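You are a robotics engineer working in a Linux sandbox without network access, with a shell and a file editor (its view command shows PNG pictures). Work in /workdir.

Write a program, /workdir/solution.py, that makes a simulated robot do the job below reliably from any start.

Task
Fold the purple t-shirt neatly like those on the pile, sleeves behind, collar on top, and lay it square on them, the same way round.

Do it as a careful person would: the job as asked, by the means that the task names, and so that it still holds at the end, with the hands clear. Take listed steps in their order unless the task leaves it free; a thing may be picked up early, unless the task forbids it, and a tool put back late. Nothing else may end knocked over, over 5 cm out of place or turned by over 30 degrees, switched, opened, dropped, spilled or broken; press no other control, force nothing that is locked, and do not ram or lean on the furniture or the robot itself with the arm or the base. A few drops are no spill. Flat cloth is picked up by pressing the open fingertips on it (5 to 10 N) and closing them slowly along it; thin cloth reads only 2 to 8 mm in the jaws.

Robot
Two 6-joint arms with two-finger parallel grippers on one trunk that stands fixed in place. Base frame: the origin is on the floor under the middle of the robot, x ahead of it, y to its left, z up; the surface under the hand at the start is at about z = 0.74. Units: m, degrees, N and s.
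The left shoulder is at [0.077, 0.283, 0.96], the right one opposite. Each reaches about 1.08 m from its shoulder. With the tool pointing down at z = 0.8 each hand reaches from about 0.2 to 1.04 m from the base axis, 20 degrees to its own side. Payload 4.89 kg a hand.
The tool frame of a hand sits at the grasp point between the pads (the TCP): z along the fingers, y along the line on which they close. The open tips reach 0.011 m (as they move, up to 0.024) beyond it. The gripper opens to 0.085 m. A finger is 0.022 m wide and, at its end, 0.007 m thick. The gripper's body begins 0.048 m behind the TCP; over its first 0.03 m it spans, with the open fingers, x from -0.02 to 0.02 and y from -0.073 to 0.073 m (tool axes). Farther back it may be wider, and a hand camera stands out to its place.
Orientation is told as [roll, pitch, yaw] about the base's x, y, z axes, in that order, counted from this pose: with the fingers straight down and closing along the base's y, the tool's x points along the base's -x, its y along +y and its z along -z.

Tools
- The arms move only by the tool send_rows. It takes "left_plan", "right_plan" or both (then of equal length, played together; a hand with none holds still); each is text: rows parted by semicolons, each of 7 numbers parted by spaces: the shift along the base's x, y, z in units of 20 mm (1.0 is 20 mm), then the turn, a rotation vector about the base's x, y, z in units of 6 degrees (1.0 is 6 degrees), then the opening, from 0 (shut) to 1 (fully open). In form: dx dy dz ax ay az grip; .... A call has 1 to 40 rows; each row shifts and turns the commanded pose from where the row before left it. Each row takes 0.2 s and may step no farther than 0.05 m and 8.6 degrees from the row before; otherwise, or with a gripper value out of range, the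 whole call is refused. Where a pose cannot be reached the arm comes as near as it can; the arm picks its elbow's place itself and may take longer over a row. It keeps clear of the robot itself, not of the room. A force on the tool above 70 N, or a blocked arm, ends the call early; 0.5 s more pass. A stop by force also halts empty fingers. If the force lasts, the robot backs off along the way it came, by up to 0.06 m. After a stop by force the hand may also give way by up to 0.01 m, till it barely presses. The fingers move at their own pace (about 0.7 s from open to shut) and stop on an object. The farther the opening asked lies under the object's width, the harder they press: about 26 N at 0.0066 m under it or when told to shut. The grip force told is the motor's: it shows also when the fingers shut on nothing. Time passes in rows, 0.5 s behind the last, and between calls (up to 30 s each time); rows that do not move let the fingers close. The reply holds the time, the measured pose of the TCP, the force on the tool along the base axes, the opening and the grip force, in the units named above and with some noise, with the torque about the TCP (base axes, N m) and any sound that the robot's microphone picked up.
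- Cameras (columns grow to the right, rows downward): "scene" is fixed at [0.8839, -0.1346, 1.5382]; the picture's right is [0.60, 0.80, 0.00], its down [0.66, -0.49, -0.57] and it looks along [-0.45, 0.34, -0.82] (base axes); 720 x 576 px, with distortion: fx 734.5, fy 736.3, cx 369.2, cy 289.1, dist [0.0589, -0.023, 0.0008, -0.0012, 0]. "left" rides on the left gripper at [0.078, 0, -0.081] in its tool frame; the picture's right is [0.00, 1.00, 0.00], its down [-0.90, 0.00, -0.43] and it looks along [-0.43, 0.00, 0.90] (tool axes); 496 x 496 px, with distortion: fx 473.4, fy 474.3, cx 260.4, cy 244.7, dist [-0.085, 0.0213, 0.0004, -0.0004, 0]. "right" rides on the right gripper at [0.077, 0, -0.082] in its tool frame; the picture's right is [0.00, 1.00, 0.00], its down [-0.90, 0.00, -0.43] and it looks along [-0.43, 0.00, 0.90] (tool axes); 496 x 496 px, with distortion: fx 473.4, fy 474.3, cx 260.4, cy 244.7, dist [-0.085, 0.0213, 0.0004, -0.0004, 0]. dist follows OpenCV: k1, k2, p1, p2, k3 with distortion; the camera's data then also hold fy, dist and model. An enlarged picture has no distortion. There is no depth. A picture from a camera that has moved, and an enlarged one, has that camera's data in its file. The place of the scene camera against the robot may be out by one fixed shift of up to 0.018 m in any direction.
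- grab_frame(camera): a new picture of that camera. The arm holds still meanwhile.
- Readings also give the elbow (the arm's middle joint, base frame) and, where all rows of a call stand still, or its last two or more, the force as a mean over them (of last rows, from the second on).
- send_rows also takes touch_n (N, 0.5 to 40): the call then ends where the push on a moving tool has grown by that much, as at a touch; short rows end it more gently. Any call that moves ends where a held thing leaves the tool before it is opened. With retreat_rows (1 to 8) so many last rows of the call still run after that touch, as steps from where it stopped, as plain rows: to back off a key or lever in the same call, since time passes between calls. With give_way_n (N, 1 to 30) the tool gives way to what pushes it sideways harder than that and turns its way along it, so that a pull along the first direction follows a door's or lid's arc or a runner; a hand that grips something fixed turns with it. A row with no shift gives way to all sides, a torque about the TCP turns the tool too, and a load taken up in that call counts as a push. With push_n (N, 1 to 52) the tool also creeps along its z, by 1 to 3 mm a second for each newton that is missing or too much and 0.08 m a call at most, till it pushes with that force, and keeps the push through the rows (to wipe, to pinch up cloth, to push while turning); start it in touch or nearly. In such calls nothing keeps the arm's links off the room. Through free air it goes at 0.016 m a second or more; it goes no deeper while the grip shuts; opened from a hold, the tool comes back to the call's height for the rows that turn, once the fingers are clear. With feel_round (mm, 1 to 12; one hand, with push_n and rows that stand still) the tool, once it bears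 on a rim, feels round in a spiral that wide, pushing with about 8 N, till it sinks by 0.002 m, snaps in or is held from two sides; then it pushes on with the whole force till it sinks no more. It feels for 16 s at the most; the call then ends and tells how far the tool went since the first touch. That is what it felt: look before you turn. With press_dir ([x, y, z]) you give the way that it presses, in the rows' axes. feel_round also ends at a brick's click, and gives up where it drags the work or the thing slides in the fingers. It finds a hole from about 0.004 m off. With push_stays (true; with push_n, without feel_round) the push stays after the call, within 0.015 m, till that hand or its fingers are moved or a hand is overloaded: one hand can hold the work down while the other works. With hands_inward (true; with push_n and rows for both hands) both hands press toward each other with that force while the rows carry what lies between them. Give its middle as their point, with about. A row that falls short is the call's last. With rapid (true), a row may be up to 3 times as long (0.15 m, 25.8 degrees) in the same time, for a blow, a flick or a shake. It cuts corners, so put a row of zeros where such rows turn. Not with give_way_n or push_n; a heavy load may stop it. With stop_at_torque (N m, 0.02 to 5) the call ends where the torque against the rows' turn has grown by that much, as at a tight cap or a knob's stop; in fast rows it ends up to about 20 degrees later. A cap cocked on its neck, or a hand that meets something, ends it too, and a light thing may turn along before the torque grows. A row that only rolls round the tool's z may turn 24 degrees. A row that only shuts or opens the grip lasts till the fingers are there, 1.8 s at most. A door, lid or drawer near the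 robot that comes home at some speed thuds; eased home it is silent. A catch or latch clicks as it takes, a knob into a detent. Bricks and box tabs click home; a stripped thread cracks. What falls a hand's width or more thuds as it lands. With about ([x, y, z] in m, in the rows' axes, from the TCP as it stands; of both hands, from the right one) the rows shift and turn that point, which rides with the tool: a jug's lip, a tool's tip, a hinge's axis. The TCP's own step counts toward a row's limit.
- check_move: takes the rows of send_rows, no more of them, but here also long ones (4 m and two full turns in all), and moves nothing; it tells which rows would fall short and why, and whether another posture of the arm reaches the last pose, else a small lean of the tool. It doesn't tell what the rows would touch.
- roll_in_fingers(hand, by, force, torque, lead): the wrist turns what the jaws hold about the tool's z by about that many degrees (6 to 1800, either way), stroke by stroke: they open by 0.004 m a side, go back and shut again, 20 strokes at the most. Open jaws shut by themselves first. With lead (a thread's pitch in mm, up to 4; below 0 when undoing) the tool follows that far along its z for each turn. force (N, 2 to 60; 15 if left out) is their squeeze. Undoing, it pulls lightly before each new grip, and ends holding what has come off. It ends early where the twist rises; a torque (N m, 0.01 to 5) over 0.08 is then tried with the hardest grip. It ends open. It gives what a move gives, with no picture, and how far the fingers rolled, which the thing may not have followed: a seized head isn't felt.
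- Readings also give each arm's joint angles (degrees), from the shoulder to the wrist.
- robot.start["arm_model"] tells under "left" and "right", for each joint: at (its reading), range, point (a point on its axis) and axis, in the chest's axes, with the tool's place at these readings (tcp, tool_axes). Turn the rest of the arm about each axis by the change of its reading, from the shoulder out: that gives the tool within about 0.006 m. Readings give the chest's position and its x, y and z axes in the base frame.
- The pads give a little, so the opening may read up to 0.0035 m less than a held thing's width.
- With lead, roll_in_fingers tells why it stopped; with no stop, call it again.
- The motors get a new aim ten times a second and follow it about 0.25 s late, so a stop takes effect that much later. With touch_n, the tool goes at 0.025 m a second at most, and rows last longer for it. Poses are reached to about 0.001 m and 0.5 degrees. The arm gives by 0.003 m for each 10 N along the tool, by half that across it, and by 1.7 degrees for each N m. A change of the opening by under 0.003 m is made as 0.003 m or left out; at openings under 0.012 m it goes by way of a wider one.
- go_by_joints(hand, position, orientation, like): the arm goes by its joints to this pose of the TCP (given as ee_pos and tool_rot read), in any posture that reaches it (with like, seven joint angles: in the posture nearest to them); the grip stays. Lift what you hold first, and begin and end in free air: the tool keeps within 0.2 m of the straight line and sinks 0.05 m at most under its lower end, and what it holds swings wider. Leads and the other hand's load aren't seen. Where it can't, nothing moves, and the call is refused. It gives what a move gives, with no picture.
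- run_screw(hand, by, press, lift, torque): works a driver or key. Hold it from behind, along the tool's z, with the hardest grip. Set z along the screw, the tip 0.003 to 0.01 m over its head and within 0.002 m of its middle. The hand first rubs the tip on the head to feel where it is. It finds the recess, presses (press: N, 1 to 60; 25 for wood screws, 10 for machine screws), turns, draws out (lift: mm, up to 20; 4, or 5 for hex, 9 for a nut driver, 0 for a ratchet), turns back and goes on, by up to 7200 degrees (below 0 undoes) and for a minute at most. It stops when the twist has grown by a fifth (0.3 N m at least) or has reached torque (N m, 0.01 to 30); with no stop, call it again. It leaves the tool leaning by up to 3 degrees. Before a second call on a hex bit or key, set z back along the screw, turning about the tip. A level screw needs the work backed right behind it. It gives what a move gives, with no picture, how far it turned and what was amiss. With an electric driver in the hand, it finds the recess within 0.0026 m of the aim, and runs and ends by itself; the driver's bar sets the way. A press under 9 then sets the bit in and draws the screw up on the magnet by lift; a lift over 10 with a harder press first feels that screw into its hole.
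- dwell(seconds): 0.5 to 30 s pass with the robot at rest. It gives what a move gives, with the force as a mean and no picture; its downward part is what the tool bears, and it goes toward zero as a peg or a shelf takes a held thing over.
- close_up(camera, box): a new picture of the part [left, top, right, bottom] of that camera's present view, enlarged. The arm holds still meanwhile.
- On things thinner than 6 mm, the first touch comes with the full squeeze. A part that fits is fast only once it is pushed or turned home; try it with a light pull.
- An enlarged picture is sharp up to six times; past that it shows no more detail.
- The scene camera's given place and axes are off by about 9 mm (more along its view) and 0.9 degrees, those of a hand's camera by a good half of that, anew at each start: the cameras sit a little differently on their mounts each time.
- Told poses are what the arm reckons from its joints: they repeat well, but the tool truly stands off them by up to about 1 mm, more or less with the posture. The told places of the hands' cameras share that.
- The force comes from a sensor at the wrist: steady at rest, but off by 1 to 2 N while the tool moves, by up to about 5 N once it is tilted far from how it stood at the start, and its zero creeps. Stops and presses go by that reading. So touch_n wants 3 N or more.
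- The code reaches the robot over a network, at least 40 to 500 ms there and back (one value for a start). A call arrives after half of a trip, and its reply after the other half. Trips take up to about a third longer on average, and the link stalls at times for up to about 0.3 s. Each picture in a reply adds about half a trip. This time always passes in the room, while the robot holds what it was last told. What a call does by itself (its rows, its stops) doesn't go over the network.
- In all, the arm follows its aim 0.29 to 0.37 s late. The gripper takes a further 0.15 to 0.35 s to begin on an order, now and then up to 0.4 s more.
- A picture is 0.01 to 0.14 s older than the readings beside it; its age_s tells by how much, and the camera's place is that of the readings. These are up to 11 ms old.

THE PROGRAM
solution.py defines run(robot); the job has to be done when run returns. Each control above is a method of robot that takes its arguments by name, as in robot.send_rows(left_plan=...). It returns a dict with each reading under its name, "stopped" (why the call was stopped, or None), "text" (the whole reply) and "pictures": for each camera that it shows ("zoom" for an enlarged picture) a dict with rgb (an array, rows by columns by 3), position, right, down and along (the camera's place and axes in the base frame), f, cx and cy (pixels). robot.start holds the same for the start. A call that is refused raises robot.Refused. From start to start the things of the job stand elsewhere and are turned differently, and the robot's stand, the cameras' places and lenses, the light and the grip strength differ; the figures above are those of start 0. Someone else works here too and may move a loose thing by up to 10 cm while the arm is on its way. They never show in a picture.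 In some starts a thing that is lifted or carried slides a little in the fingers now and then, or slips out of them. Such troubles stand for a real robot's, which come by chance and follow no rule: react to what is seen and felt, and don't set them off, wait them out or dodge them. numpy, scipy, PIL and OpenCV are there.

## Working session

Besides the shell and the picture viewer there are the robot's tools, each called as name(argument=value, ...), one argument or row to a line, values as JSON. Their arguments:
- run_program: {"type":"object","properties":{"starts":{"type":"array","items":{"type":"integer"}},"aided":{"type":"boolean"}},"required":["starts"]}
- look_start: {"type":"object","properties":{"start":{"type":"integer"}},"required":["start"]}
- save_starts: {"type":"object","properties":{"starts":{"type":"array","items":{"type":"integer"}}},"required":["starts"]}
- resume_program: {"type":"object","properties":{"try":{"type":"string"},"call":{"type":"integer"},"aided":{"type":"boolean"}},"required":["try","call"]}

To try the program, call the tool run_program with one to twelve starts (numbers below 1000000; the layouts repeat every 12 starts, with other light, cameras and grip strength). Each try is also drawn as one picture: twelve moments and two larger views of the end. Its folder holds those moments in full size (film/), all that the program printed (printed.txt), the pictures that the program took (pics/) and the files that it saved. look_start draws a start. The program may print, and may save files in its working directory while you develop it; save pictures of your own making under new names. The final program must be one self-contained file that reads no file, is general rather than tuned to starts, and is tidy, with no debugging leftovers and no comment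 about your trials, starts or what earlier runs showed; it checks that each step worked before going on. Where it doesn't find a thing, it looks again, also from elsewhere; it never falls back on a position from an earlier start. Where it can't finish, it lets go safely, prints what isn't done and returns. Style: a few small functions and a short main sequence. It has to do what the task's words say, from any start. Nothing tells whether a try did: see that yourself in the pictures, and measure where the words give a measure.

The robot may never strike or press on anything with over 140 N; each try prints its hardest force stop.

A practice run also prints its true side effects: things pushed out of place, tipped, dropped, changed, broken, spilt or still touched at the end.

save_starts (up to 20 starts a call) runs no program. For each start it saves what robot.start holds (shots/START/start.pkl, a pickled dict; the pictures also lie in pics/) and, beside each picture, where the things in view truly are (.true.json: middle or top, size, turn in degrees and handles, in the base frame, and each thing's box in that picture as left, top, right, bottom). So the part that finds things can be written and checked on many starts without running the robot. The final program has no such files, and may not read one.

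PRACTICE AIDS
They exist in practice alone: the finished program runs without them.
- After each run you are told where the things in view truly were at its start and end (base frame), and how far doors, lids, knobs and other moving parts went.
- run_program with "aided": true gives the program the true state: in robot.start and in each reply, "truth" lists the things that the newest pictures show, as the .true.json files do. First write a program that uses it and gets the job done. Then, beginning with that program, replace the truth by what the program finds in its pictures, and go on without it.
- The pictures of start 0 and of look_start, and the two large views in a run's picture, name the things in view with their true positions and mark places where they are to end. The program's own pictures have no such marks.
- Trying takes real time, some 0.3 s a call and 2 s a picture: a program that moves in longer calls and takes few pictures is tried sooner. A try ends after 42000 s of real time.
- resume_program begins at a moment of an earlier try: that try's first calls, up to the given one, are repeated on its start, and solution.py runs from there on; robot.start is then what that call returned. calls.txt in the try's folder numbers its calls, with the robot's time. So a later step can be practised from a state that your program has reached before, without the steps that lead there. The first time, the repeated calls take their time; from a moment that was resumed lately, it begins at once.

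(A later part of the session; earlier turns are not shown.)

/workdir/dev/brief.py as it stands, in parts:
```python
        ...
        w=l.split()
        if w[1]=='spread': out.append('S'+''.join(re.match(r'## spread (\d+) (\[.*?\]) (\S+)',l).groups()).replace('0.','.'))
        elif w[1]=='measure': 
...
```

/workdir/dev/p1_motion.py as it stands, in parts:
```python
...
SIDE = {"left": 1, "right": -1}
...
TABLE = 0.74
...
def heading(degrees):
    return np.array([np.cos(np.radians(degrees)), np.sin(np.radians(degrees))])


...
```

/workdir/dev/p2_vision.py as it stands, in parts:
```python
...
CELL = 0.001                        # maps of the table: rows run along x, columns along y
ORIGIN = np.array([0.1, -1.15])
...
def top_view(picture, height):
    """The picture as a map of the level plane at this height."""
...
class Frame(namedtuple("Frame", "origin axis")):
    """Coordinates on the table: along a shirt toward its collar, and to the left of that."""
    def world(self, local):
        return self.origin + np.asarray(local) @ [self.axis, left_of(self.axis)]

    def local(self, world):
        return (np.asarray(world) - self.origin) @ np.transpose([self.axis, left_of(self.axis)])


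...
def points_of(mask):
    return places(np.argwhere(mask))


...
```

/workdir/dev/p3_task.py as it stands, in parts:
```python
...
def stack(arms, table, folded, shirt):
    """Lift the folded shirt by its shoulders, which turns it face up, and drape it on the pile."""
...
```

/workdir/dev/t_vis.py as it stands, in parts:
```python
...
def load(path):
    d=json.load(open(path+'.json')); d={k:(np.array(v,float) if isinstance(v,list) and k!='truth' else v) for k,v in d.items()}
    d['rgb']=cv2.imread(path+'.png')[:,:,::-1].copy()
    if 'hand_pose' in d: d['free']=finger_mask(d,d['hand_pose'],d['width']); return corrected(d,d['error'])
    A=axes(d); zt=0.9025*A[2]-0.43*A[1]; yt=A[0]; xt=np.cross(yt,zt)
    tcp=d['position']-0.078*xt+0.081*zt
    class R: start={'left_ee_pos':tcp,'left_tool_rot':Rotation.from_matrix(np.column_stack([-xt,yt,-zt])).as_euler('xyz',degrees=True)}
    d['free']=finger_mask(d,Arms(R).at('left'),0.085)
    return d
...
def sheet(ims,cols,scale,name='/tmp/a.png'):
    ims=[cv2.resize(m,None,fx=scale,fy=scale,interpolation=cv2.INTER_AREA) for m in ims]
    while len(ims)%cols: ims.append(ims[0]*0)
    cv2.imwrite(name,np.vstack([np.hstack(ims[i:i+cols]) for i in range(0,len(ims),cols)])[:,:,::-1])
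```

View /tmp/a.png

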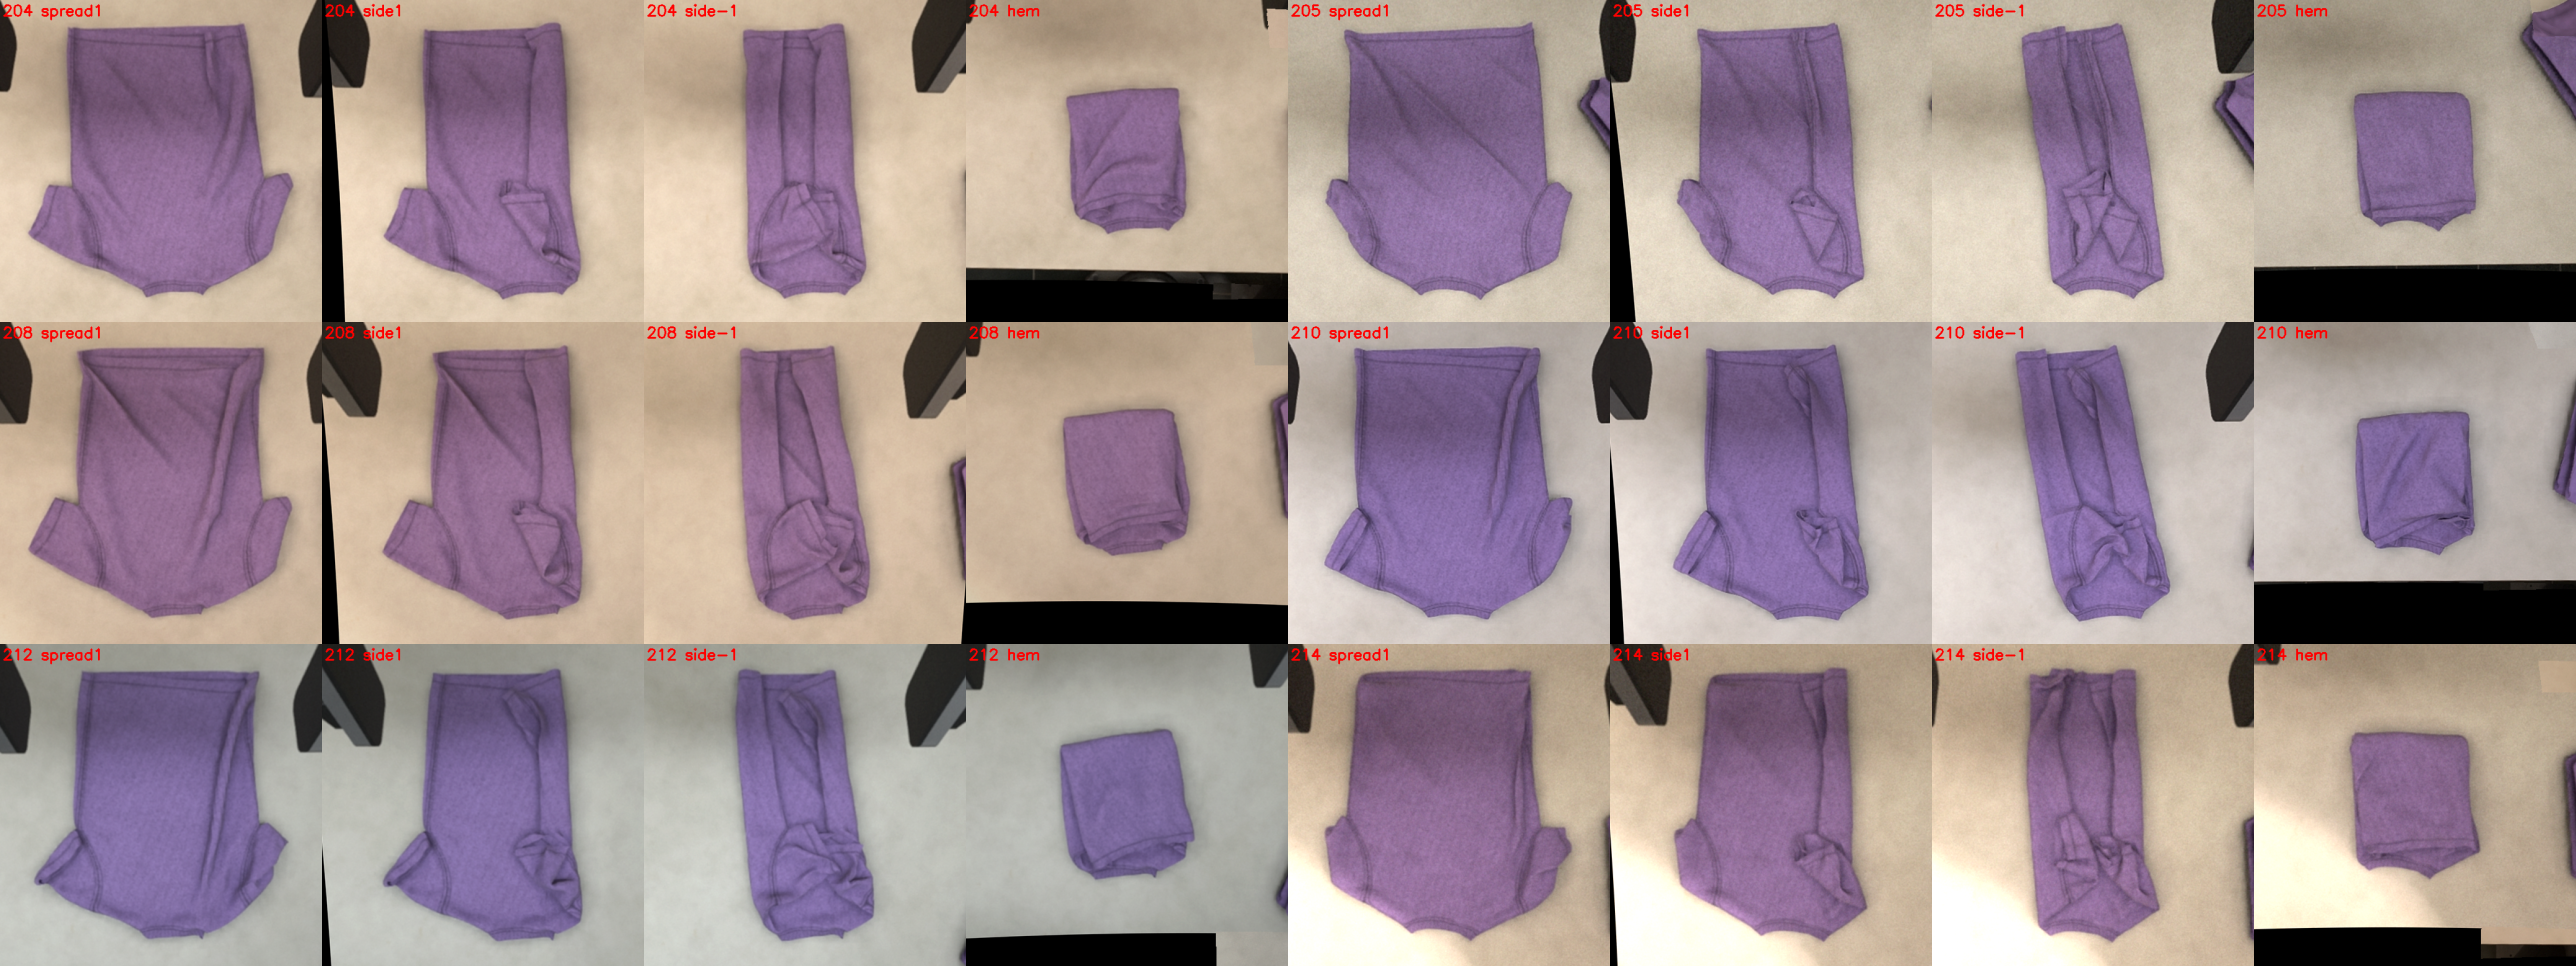

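```bash
cd /workdir/dev; cat > t_drag.py <<'E'
import re,sys,glob,numpy as np
for run in sys.argv[1].split(','):
  for d in sorted(glob.glob(f'/workdir/runs/{run}_start*'),key=lambda d:int(d.split('start')[-1])):
    L=open(d+'/log.txt').read().split('\n'); out=d.split('start')[-1]
    for i in [i for i,l in enumerate(L) if l.startswith('## side')][:2]:
        nb=[l for l in L[:i] if "'neck'" in l]; na=[l for l in L[i:] if "'neck'" in l]
        if not nb or not na: continue
        f=lambda l:np.array(eval(re.search(r"'neck': (\[.*?\])",l).group(1)))
        S=[l for l in L[i+1:i+9] if ' send' in l]
        e=re.search(r"'right': \(\[(.*?)\]\)",L[i]).group(1)
        r=lambda l:re.search(r'r: \[(.*?)\] \[(.*?)\] F=\[(.*?)\] w=([\d.]+)',l).groups()
        out+=' | %s dneck %s endF [%s] w %s'%(e,(f(na[0])-f(nb[-1]))[:2].round(3),r(S[3])[2],r(S[3])[3])
    print(out)
E
python3 t_drag.py 017,019; grep -A9 "## side -1" ../runs/019_start210/log.txt | head -10 | cut -c1-250
```

```text
192 | 0.285, 0.179 dneck [ 0.002 -0.002] endF [0.0, -0.3, 0.7] w 0.0032 | 0.283, 0.203 dneck [ 0.003 -0.02 ] endF [-0.7, 1.0, 0.4] w 0.0024
193 | 0.295, 0.172 dneck [ 0.004 -0.005] endF [0.0, 0.0, 0.6] w 0.0021 | 0.261, 0.203 dneck [-0.001 -0.017] endF [-0.3, -0.6, 1.0] w 0.0023
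194 | 0.269, 0.189 dneck [ 0.001 -0.001] endF [0.4, -0.2, 0.5] w 0.0024 | 0.309, 0.185 dneck [ 0.001 -0.001] endF [0.1, 0.0, 2.1] w 0.0029
195 | 0.256, 0.179 dneck [ 0.156 -0.144] endF [0.0, -0.5, 0.2] w 0.0021
196
197 | 0.281, 0.204 dneck [ 0.001 -0.001] endF [0.4, -0.5, -0.4] w 0.0024
198 | 0.309, 0.186  dneck [-0.001  0.003] endF [0.7, -0.5, 1.8] w 0.0025 | 0.275, 0.197 dneck [0.002 0.004] endF [1.1, -0.6, 1.3] w 0.0025
199 | 0.272, 0.185 dneck [ 0.145 -0.038] endF [-0.1, 0.2, -0.3] w 0.0027
200 | 0.254, 0.188 dneck [ 0.001 -0.001] endF [0.0, -0.4, 0.6] w 0.0019 | 0.310, 0.225 dneck [ 0.001 -0.01 ] endF [0.2, -0.2, 1.5] w 0.0019
201 | 0.263, 0.195 dneck [ 0.002 -0.002] endF [0.5, -0.1, 0.5] w 0.0024 | 0.326, 0.198 dneck [ 0.    -0.003] endF [0.5, -1.1, 1.2] w 0.0028
202 | 0.281, 0.201 dneck [ 0.002 -0.002] endF [-0.5, 0.3, -0.1] w 0.0016 | 0.325, 0.182 dneck [-0.004 -0.018] endF [-0.1, 0.1, 2.2] w 0.0023
203 | 0.261, 0.192 dneck [ 0.002 -0.002] endF [0.2, -0.2, 0.6] w 0.0024 | 0.251, 0.192 dneck [0.001 0.002] endF [0.3, -0.1, 0.6] w 0.0024
204 | 0.258 , 0.202 dneck [ 0.003 -0.003] endF [0.2, 0.1, -0.3] w 0.0024 | 0.309, 0.220 dneck [0.001 0.001] endF [1.1, 0.0, -0.4] w 0.0016
205 | 0.267, 0.195 dneck [ 0.001 -0.001] endF [0.1, 1.4, 1.3] w 0.0024 | 0.256, 0.199 dneck [ 0.001 -0.024] endF [-0.2, 2.9, 6.3] w 0.0024
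206 | 0.261, 0.189 dneck [ 0.003 -0.002] endF [-0.1, 1.0, -0.3] w 0.0024 | 0.302, 0.234 dneck [ 0.001 -0.017] endF [0.0, 1.0, 0.9] w 0.002
207 | 0.248, 0.201 dneck [ 0.004 -0.003] endF [0.0, -0.2, -0.2] w 0.0026 | 0.281, 0.208 dneck [ 0.003 -0.011] endF [-0.8, -0.1, 0.1] w 0.002
208 | 0.250, 0.195  dneck [ 0.003 -0.002] endF [0.0, 0.1, 0.4] w 0.002 | 0.309, 0.226 dneck [ 0.   -0.03] endF [0.3, -0.5, 1.2] w 0.0023
209 | 0.249, 0.194 dneck [ 0.001 -0.001] endF [-0.6, -0.9, 0.8] w 0.0039 | 0.297, 0.222 dneck [ 0.003 -0.032] endF [-0.3, 0.3, 0.9] w 0.002
210 | 0.296, 0.181 dneck [ 0.002 -0.001] endF [0.6, -0.2, 0.0] w 0.0029 | 0.319, 0.217 dneck [ 0.002 -0.033] endF [0.9, 0.7, 2.0] w 0.0024
211 | 0.277, 0.191 dneck [ 0.003 -0.004] endF [0.3, 0.1, 0.5] w 0.0031 | 0.242, 0.203 dneck [0.001 0.002] endF [-0.4, 0.9, 0.4] w 0.0036
212 | 0.272, 0.187 dneck [ 0.002 -0.001] endF [0.4, 0.3, 0.5] w 0.0028 | 0.314 , 0.220 dneck [ 0.005 -0.025] endF [0.2, 0.9, 1.2] w 0.0024
213 | 0.266, 0.188 dneck [ 0.003 -0.002] endF [0.0, 0.0, 1.4] w 0.0019 | 0.323, 0.217 dneck [ 0.001 -0.032] endF [0.8, -0.2, 2.3] w 0.004
214 | 0.285 , 0.198 dneck [ 0.001 -0.002] endF [0.7, 0.5, 1.1] w 0.002 | 0.316, 0.185 dneck [0.001 0.   ] endF [0.3, 1.0, 2.8] w 0.0031
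215 | 0.274, 0.197 dneck [ 0.001 -0.001] endF [-0.2, -0.2, 0.8] w 0.0024 | 0.294, 0.189 dneck [ 0.001 -0.028] endF [-0.4, 0.3, 1.6] w 0.0027
## side -1 {'left': ([0.014, 0.131]), 'right': ([0.319, 0.217])} {'left': ([0.827, 0.218 ]), 'right': ([0.530, 0.115])} Frame(origin=([0.846, 0.166]), axis=([-0.995, -0.098]))
[71 send19 t=142.9 real=1470] l: [0.82, 0.299, 0.828] [-10, 0, 5] F=[1.2, 0.5, -0.1] w=0.0372 r: [0.506, 0.348, 0.825] [0, -2, 5] F=[0.3, -0.1, 0.2] w=0.0372 
[72 send2 t=144.2 real=1481] l: [0.82, 0.298, 0.773] [-10, 0, 5] F=[0.6, -0.1, 0.4] w=0.0372 r: [0.507, 0.349, 0.772] [0, -1, 6] F=[0.7, 0.0, 0.6] w=0.0372 
[73 send14 t=147.9 real=1584] l: [0.821, 0.282, 0.765] [-10, 0, 6] F=[0.1, 2.1, 6.8] w=0.0019 r: [0.508, 0.335, 0.768] [0, -2, 6] F=[0.1, 1.5, 7.4] w=0.0024 
[74 send10 t=150.8 real=1663] l: [0.827, 0.223, 0.777] [-10, 0, 6] F=[0.7, 0.1, -0.1] w=0.0019 r: [0.53, 0.114, 0.777] [0, -1, 7] F=[0.9, 0.7, 2.0] w=0.0024 
[75 send6 t=152.9 real=1725] l: [0.83, 0.182, 0.817] [-10, 0, 6] F=[0.6, 0.2, -0.3] w=0.0252 r: [0.534, 0.073, 0.816] [0, -1, 7] F=[0.5, 0.4, -0.2] w=0.0252 
[76 send3 t=154.4 real=1738] l: [0.831, 0.182, 0.937] [-10, 0, 6] F=[0.3, 0.5, 0.4] w=0.0252 r: [0.534, 0.073, 0.936] [0, -1, 7] F=[0.6, 0.2, -0.4] w=0.0252 
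[77 send12 t=157.9 real=1746] l: [0.578, 0.181, 1.24] [0, 16, 0] F=[0.1, 0.5, 0.1] w=0.0852 r: [0.42, -0.42, 1.154] [0, 0, 0] F=[0.1, 0.6, -0.1] w=0.0852 
[78 v078_side-1_left] {'own_corners': [[0.844, 0.213, 0.745], [0.818, 0.162, 0.755], [0.561, 0.066, 0.765], [0.516, 0.076, 0.774]], 'neck': [0.417, 0.1, 0.742], 'lies_open': 0.51, 'top_z': 0.778}
## measure [ 0.437 0.176 0.983 -168.328] [0.212 0.005]
```

```bash
cd /workdir/dev; for s in 204 206 207 208 211 212 213 215; do echo -n "$s: "; awk '/## (done|mishap the fingers did not take)/{f=1} f&&/## (spread|offpile|mishap)/' ../runs/019_start$s/log.txt | sed -E 's/Hold\(.*//; s/## spread //; s/## //' | cut -c1-48 | tr '\n' ';'; echo; done; python3 show.py 019 reoffpile0,respread1,respread2,respread3,respread4,respread5 206,208,211,212,213,215 640 0.42 6
```

```text
204: offpile 0;mishap the fingers did not catch the cloth;offpile 1;2 [- UP] tips58 ;3 [0.605 0.227 0.450 -5] tips58 ;4 [- UP] tips58 ;5 [0.801 0.181 0.436 -59] shoulders72 ;6 [0.843 0.291 0.438 70] hem0 ;
206: offpile 0;1 [- UP] edge0F ;2 [0.703 0.206 0.435 65] tips58 ;3 [-] tips58 ;4 [- UP] edge0F ;5 [0.790 0.282 0.420 -175 UP] shoulders72 ;6 [-] tips58 ;
207: offpile 0;1 [-] tips58 ;2 [-] tips58 ;3 [0.630 0.174 0.325 55] shoulders72 ;4 [0.633 0.189 0.354 85] tips58 ;5 [0.634 0.242 0.302 50] shoulders72 ;6 [0.658 0.291 0.320 65] hem0 ;
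208: offpile 0;1 [- UP] tips58 ;2 [- UP] tips58 ;3 [-] tips58 ;4 [- UP] tips58 ;5 [-] tips58 ;6 [-] tips58 ;
211: offpile 0;1 [-] tips58 ;2 [-] tips58 ;3 [0.670 0.305 0.401 140] hem0 ;4 [0.683 0.305 0.418 -170] shoulders0 ;5 [0.618 0.243 0.342 5] tips58 ;6 [-] edge0F ;
212: offpile 0;1 [- UP] tips58 ;2 [-] tips58 ;3 [-] tips58 ;4 [- UP] tips58 ;5 [- UP] tips58 ;6 [- UP] tips58 ;
213: mishap the shirt does not lie smooth and square ;offpile 0;offpile 1;2 [- UP] drag drag;3 [-] tips58 ;4 [-] tips58 ;5 [-] tips58 ;6 [- UP] tips58 ;
215: mishap the shirt does not lie smooth and square ;offpile 0;1 [- UP] tips58 ;2 [-] tips58 ;3 [-] edge0 ;4 [0.908 0.310 0.445 180 UP] shoulders72 ;5 [0.750 0.258 0.360 70] hem0 ;6 [0.891 0.255 0.441 175] shoulders72 ;Traceback (most recent call last):
  File "/workdir/dev/show.py", line 19, in <module>
    sh=min(B,key=lambda b:np.linalg.norm(points_of(b).mean(0)-c))
ValueError: min() iterable argument is empty
```

View /tmp/a.png

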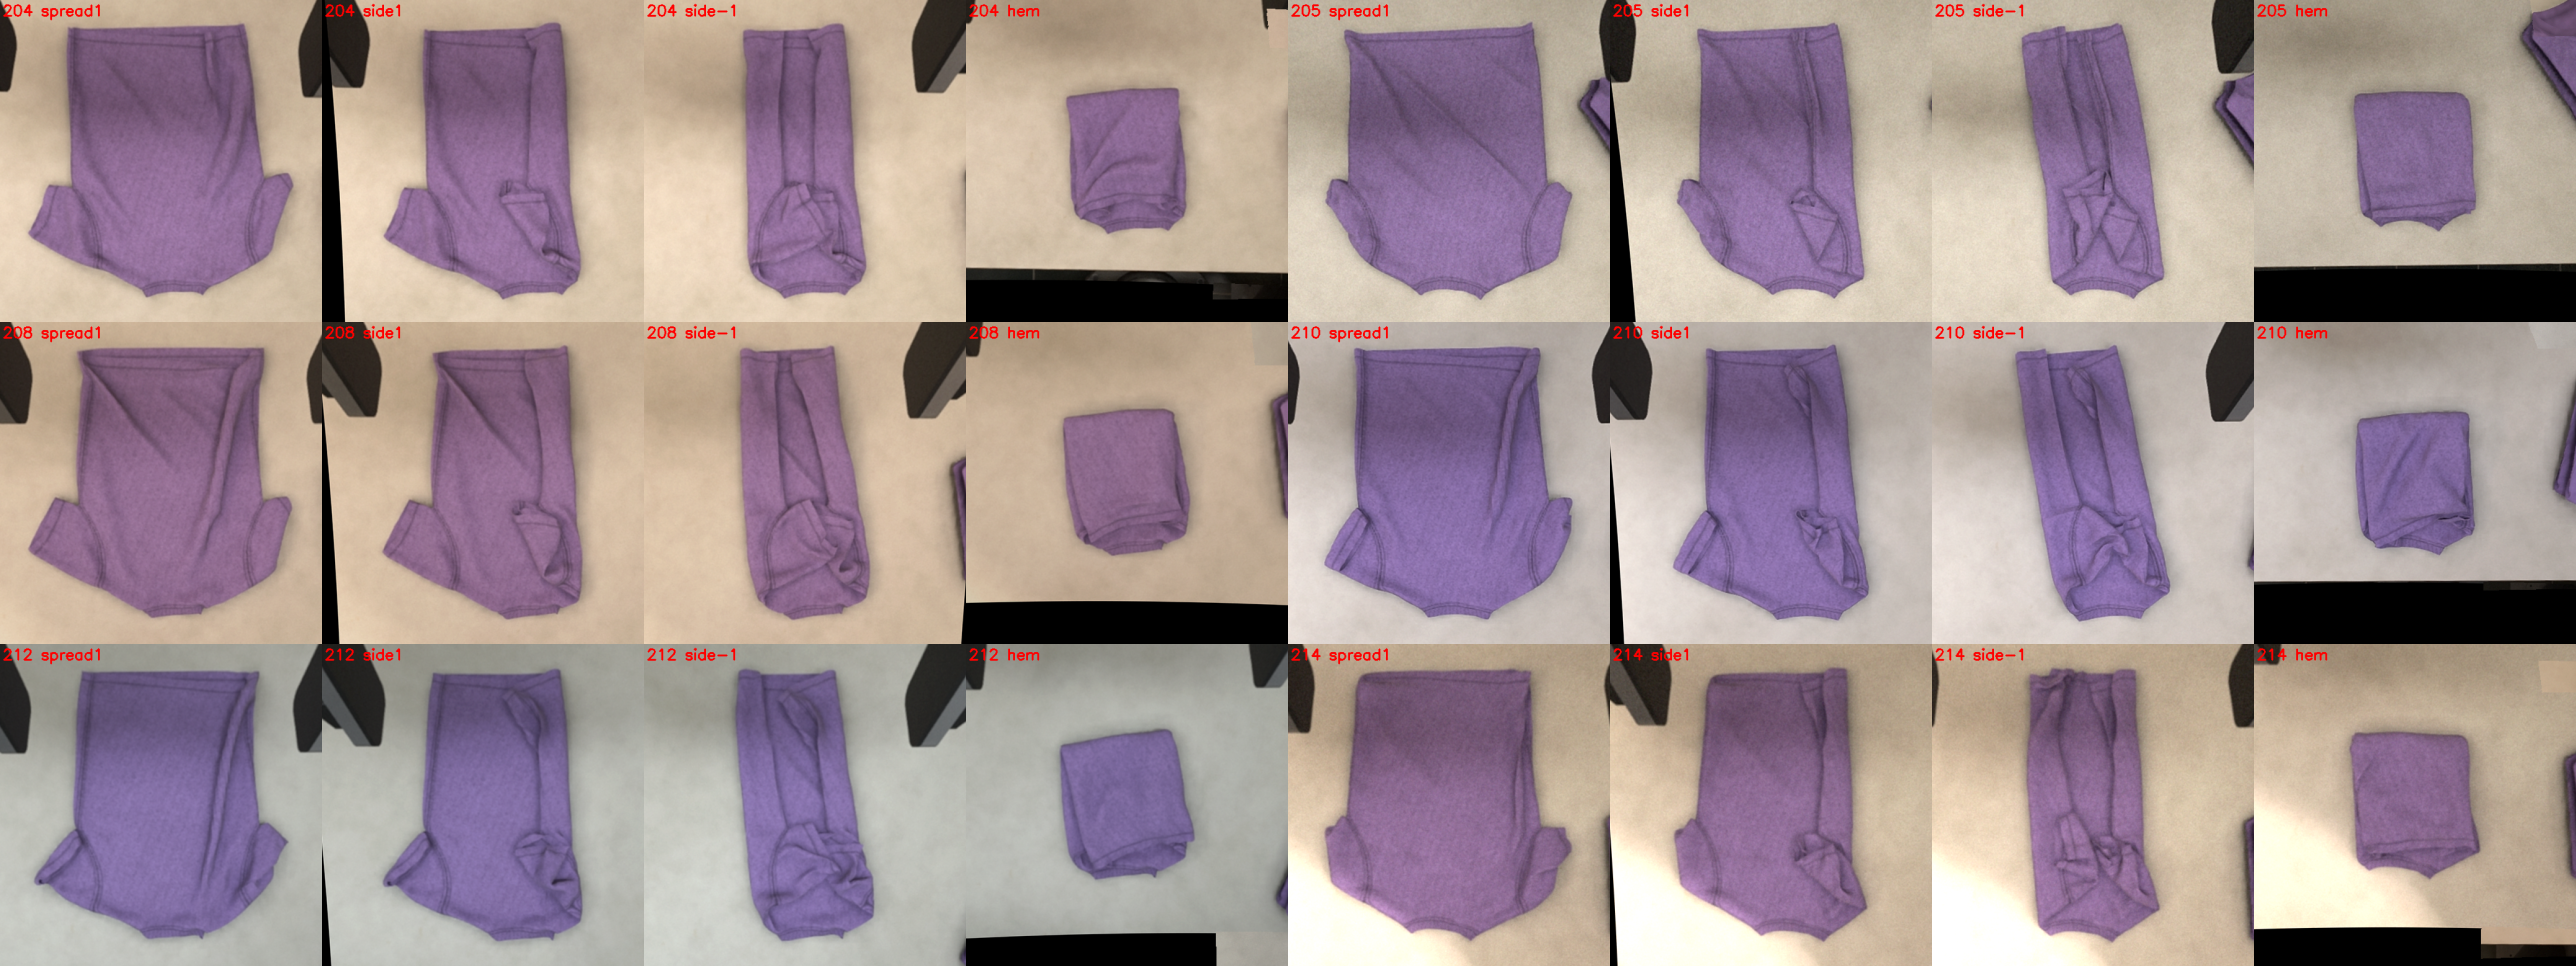

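```bash
cd /workdir/dev; sed -i 's/^        c=P\[0\]/        if not B: ims.append(np.zeros((size,size,3),np.uint8)); continue\n        c=P[0]/' show.py; rm /tmp/a.png; python3 show.py 019 reoffpile0,respread1,respread2,respread3,respread4,respread5,respread6 206,208,211,212,215 640 0.44 7
```

```text
(no output)
```

View /tmp/a.png

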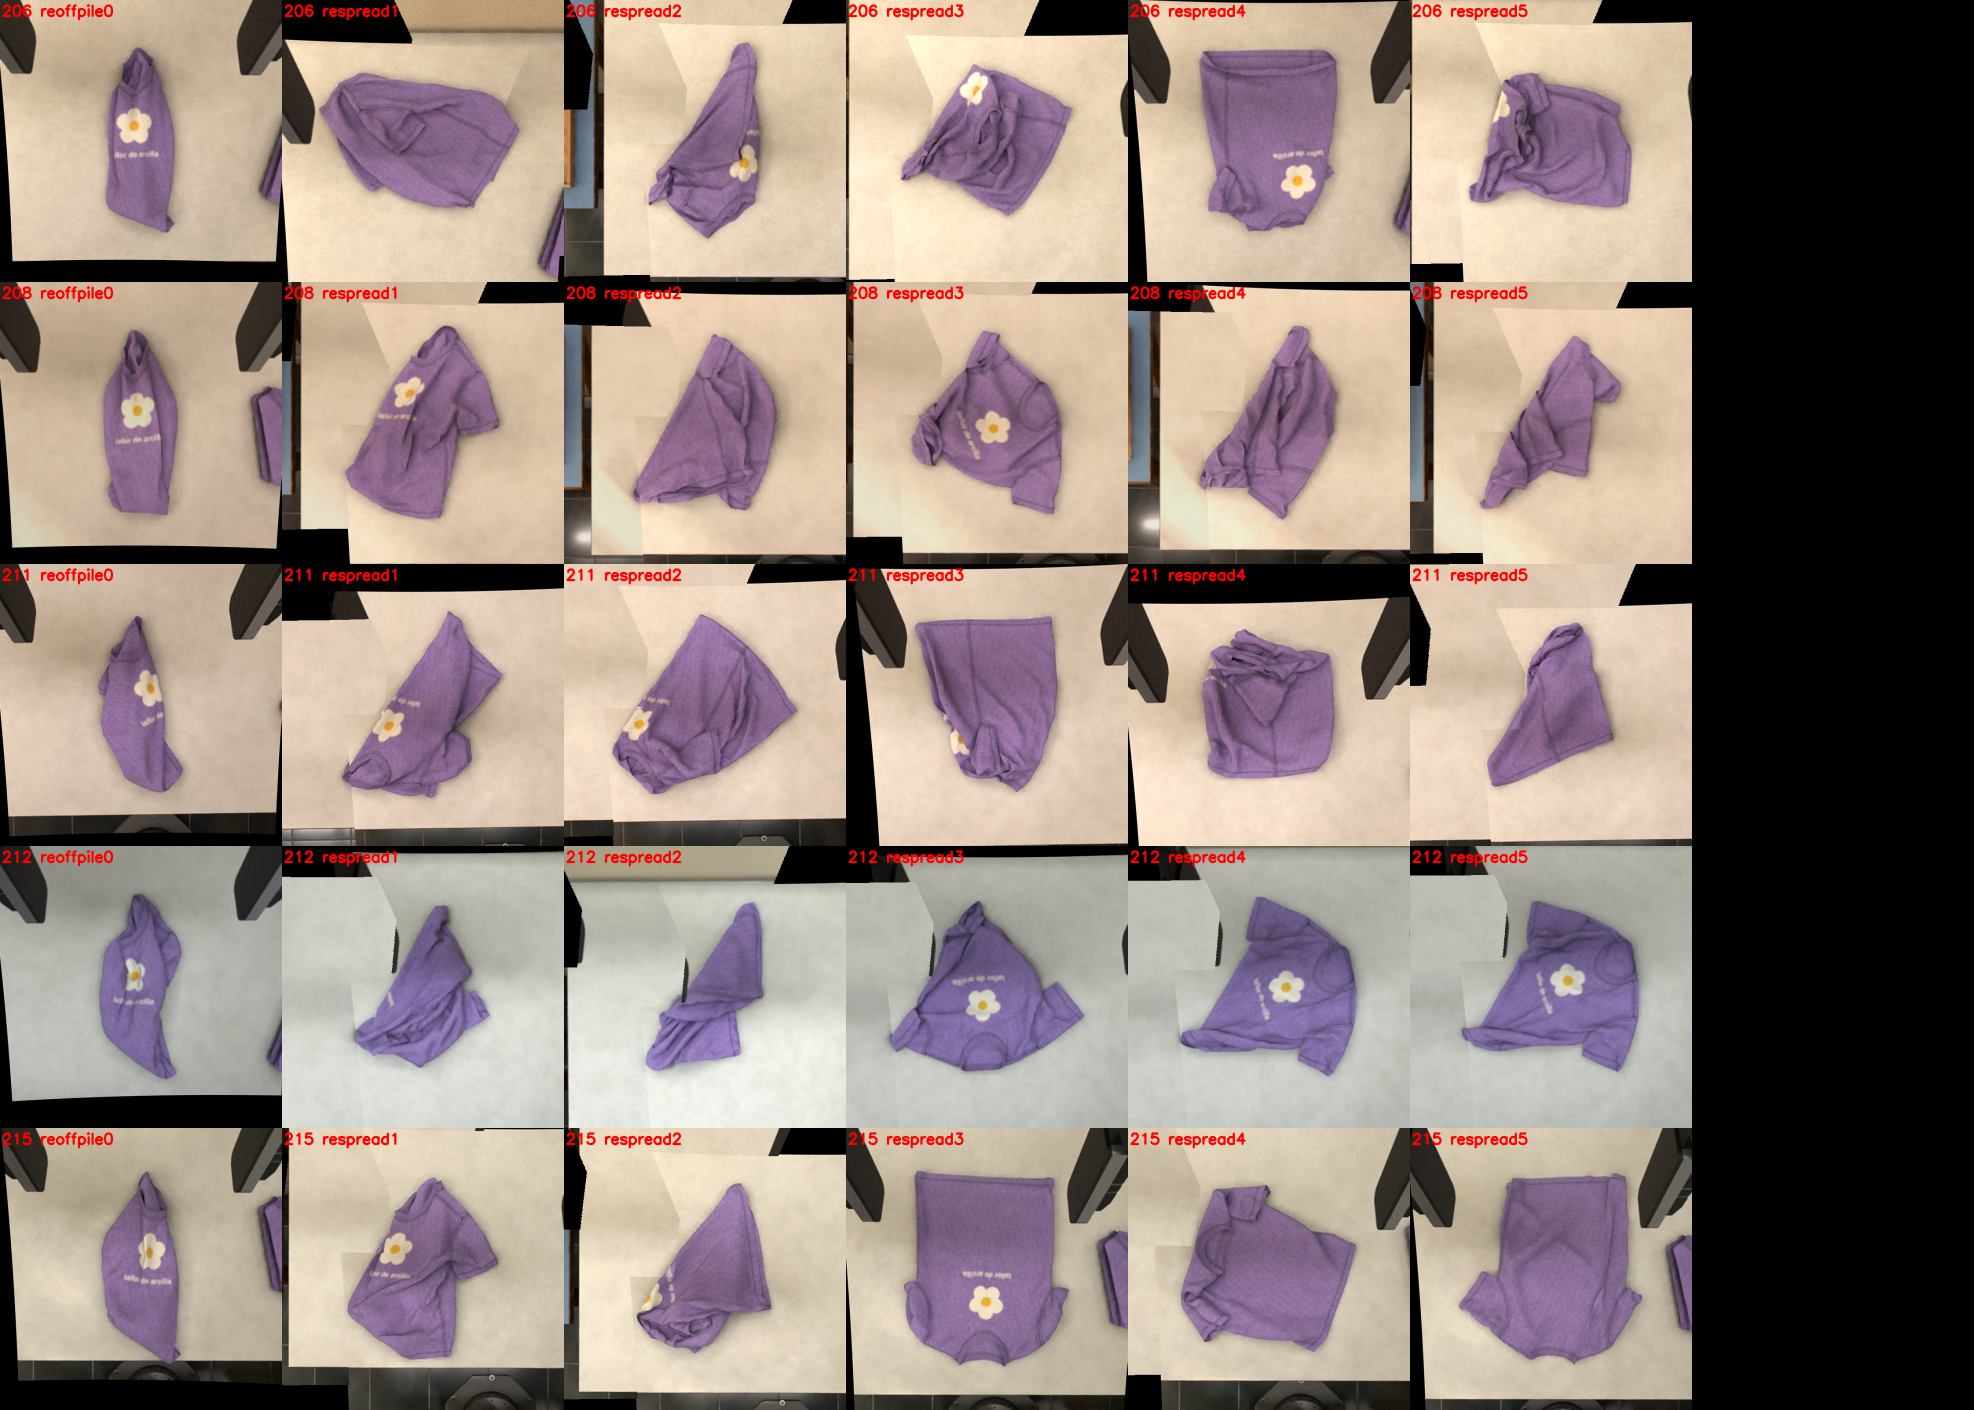

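```bash
cd /workdir/dev; for d in ../runs/017_start* ../runs/019_start*; do f=$(grep -m1 "## final" $d/log.txt); [ -n "$f" ] && echo "${d##*start} $f | $(awk '/## hem/{f=1} f&&/## measure/{print; exit}' $d/log.txt)"; done; python3 - <<'E'
import json,glob
f=sorted(glob.glob('/workdir/runs/019_start206/v*_done_right.json'))[0]
for t in json.load(open(f))['truth']: print(t)
E
cat t_done.py; grep -h "## layers" ../runs/019_start209/log.txt
```

```text
192 ## final False [-0.15 -0.124] [0.106 0.087] | ## measure [ 0.219 0.193 0.98 -172.923] [0.099 0.008]
193 ## final (([-0.043, 0.002]), (0.049)) [-0.107 -0.12 ] [0.109 0.102] | ## measure [ 0.215 0.198 0.955 178.795] [ 0.096 -0.004]
194 ## final (([-0.021, 0.008]), (0.042)) [-0.104 -0.098] [0.119 0.093] | ## measure [ 0.222 0.18 0.99 -175.958] [0.101 0.006]
198 ## final (([-0.014, 0.001]), (0.029)) [-0.104 -0.108] [0.129 0.106] | ## measure [ 0.226 0.202 0.973 -178.081] [0.103 0.013]
201 ## final (([-0.019, 0.015]), (0.03)) [-0.104 -0.107] [0.128 0.104] | ## measure [ 0.222 0.2 0.977 174.762] [0.102 0.007]
202 ## final (([-0.032, 0.01 ]), (0.035)) [-0.104 -0.093] [0.119 0.092] | ## measure [ 2.210e-01 1.720e-01 9.800e-01 -1.780e+02] [0.1 0.003]
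203 ## final (([-0.02 , 0.021]), (0.033)) [-0.102 -0.092] [0.124 0.106] | ## measure [ 0.224 0.182 0.979 179.285] [0.102 0.002]
204 ## final [-0.044 0.003 0.043] [-0.108 -0.095] [0.11 0.103] | ## measure [ 0.221 0.18 0.986 -176.359] [0.098 0.009]
206 ## final [-0.045 0.01 0.03 ] [-0.116 -0.088] [0.106 0.093] | ## measure [ 0.222 0.179 0.979 175.865] [0.099 0.001]
207 ## final [-0.038 0. 0.042] [-0.104 -0.11 ] [0.107 0.097] | ## measure [ 0.223 0.192 0.974 171.552] [0.102 0.009]
208 ## final [-0.035 0.009 0.028] [-0.106 -0.094] [0.113 0.098] | ## measure [ 0.225 0.188 0.965 -173.498] [0.098 0.004]
209 ## final [-0.043 0.011 0.043] [-0.119 -0.094] [0.107 0.104] | ## measure [ 0.224 0.188 0.994 -172.819] [0.101 0.008]
211 ## final [-0.035 0.022 0.039] [-0.115 -0.09 ] [0.117 0.107] | ## measure [ 2.200e-01 1.770e-01 9.810e-01 -1.798e+02] [0.099 0. ]
212 ## final [-0.041 0.014 0.026] [-0.111 -0.1 ] [0.112 0.1 ] | ## measure [ 0.221 0.196 0.976 -171.209] [0.1 0.001]
213 ## final [-0.049 0.013 0.042] [-0.115 -0.094] [0.106 0.099] | ## measure [ 0.218 0.183 0.992 -177.998] [0.097 0.003]
214 ## final [-0.036 0.016 0.033] [-0.112 -0.104] [0.106 0.097] | ## measure [ 0.225 0.189 0.958 -176.238] [0.102 0.004]
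215 ## final [-0.043 0.027 0.04 ] [-0.123 -0.098] [0.111 0.115] | ## measure [ 0.219 0.174 0.984 -172.237] [0.099 0.004]
{'name': 'purple t-shirt', 'centre': [0.494, -0.258, 0.797], 'corners': [[0.38, -0.295, 0.797], [0.56, -0.362, 0.804], [0.629, -0.226, 0.79], [0.443, -0.143, 0.797]], 'top_z': 0.825, 'own_corners': [[0.609, -0.264, 0.787], [0.557, -0.301, 0.794], [0.449, -0.31, 0.801], [0.502, -0.311, 0.8]], 'lies_open': 0.25, 'neck': [0.597, -0.287, 0.808]}
{'name': 'folded purple t-shirt', 'centre': [0.516, -0.263, 0.771], 'size': [0.189, 0.229, 0.021], 'yaw': -109.0, 'tilt': 0, 'foot_top_z': [0.761, 0.782]}
{'name': 'folded purple t-shirt', 'centre': [0.525, -0.26, 0.75], 'size': [0.189, 0.229, 0.021], 'yaw': -112.0, 'tilt': 0, 'foot_top_z': [0.738, 0.762]}
"""t_done.py RUN [starts]: final top views (from the overhead look) in the pile's frame"""
exec(open('/workdir/dev/t_vis.py').read()); import re
ims=[]
dirs=sorted(glob.glob(f'/workdir/runs/{sys.argv[1]}_start*'),key=lambda d:int(d.split('start')[-1]))
if len(sys.argv)>2: dirs=[d for d in dirs if d.split('start')[-1] in sys.argv[2].split(',')]
for d in dirs:
    fs=sorted(glob.glob(d+'/v*_done_right.png'))
    if not fs: continue
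    P=[load(f[:-4]) for f in fs[-5:]]
    line=[l for l in open(d+'/log.txt') if l.startswith('## table')][0]
    n=[float(x) for x in re.findall(r'-?\d+\.\d*',line)]
    pile=Pile(Frame(np.array(n[:2]),unit(n[2:4])),n[4],n[5])
    v=top_view(P[0] if len(P)>1 and P[0]['position'][0]<P[1]['position'][0] else P[-1],0.80)
    g=np.stack(np.meshgrid(np.arange(0.16,-0.16,-0.0005),np.arange(0.14,-0.14,-0.0005),indexing='ij'),-1)
    c=np.float32((pile.frame.world(g)-ORIGIN)/CELL); im=cv2.remap(v.rgb,c[...,1],c[...,0],cv2.INTER_CUBIC)
    im=np.uint8(np.clip(np.float32(im)*(125/np.median(im[200:440,160:400].mean(2))),0,255))
    for L,W,col in((0.229,0.189,(255,0,0)),(0.279,0.239,(0,160,0)),(0.179,0.139,(0,160,0))):
        cv2.rectangle(im,(int(280-W*1000),int(320-L*1000)),(int(280+W*1000),int(320+L*1000)),col,1)
    cv2.putText(im,d.split('start')[-1],(4,30),0,1,(255,0,0),2); ims.append(im)
sheet(ims,min(len(ims),4 if len(ims)<9 else 6),0.75 if len(ims)<9 else 0.56)
## layers left 0.004 0.006
## layers left 0.002 0.005
## layers left 8.499e-05 0.006
## layers right 0.0 0.006
```

```bash
cd /workdir/dev; cat t_lift2.py; cat > t_lift3.py <<'E'
exec(open('/workdir/dev/t_vis.py').read())
ims=[]
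for d in sorted(glob.glob(f'/workdir/runs/{sys.argv[1]}_start*'),key=lambda d:int(d.split('start')[-1])):
    for f in sorted(glob.glob(d+'/v???_lift_*.png')):
        P=load(f[:-4]); hand=f[:-4].split('_')[-1]; hp=np.array(P['hand_pose'])
        ax=heading(hp[3]+180-90*np.sign(hp[3])); v=top_view(P,TABLE); F=Frame(hp[:2],ax); c=F.local(points_of(v.purple)); out=-SIDE[hand]*c[:,1]
        a=abs(c[:,0]-0.07)<0.038
        r=[int(np.sum(a&(out>lo)&(out<hi))) for lo,hi in((-.18,.18),(-.03,.06),(-.015,.06),(0,.06))]
        if r[0]>30: print(d[-3:],f.split('/')[-1],P['width'],r)
        if r[0]>100:
            g=np.stack(np.meshgrid(np.arange(-0.1,0.14,0.001),np.arange(-0.16,0.16,0.001),indexing='ij'),-1)
            c=np.float32((F.world(g)-ORIGIN)/CELL); im=cv2.remap(v.rgb,c[...,1],c[...,0],cv2.INTER_CUBIC)
            cv2.circle(im,(160,100),3,(255,0,0),-1); cv2.line(im,(0,132),(320,132),(255,0,0)); cv2.putText(im,d[-3:]+hand[0],(4,20),0,.7,(255,0,0),2); ims.append(im)
if ims: sheet(ims,4,1)
E
python3 t_lift3.py 019
```

```text
exec(open('/workdir/dev/t_vis.py').read())
import re
ims=[]
for d in sorted(glob.glob(f'/workdir/runs/{sys.argv[1]}_start*'),key=lambda d:int(d.split('start')[-1])):
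    for f in sorted(glob.glob(d+'/v*_lift_*.png')):
        p=load(f[:-4]); im=p['rgb'][130:430,100:420].copy()
        im=np.uint8(np.clip(np.float32(im)*150/np.percentile(im,75),0,255))
        cv2.putText(im,d.split('start')[-1]+' '+re.sub(r'.*v(\d+)_lift_(.).*',r'\1\2',f)+' w%.1f'%(p['width']*1000),(4,20),0,0.7,(255,0,0),2); ims.append(im)
sheet(ims,8,0.74)
205 v106_lift_right.png 0.0064 [810, 334, 17, 0]
209 v094_lift_left.png 0.0064 [4594, 698, 117, 0]
209 v108_lift_left.png 0.0059 [2209, 286, 22, 0]
209 v122_lift_left.png 0.0064 [85, 72, 0, 0]
210 v094_lift_left.png 0.0032 [869, 367, 55, 0]
210 v105_lift_left.png 0.0043 [1146, 545, 147, 0]
210 v116_lift_left.png 0.0065 [953, 514, 144, 0]
```

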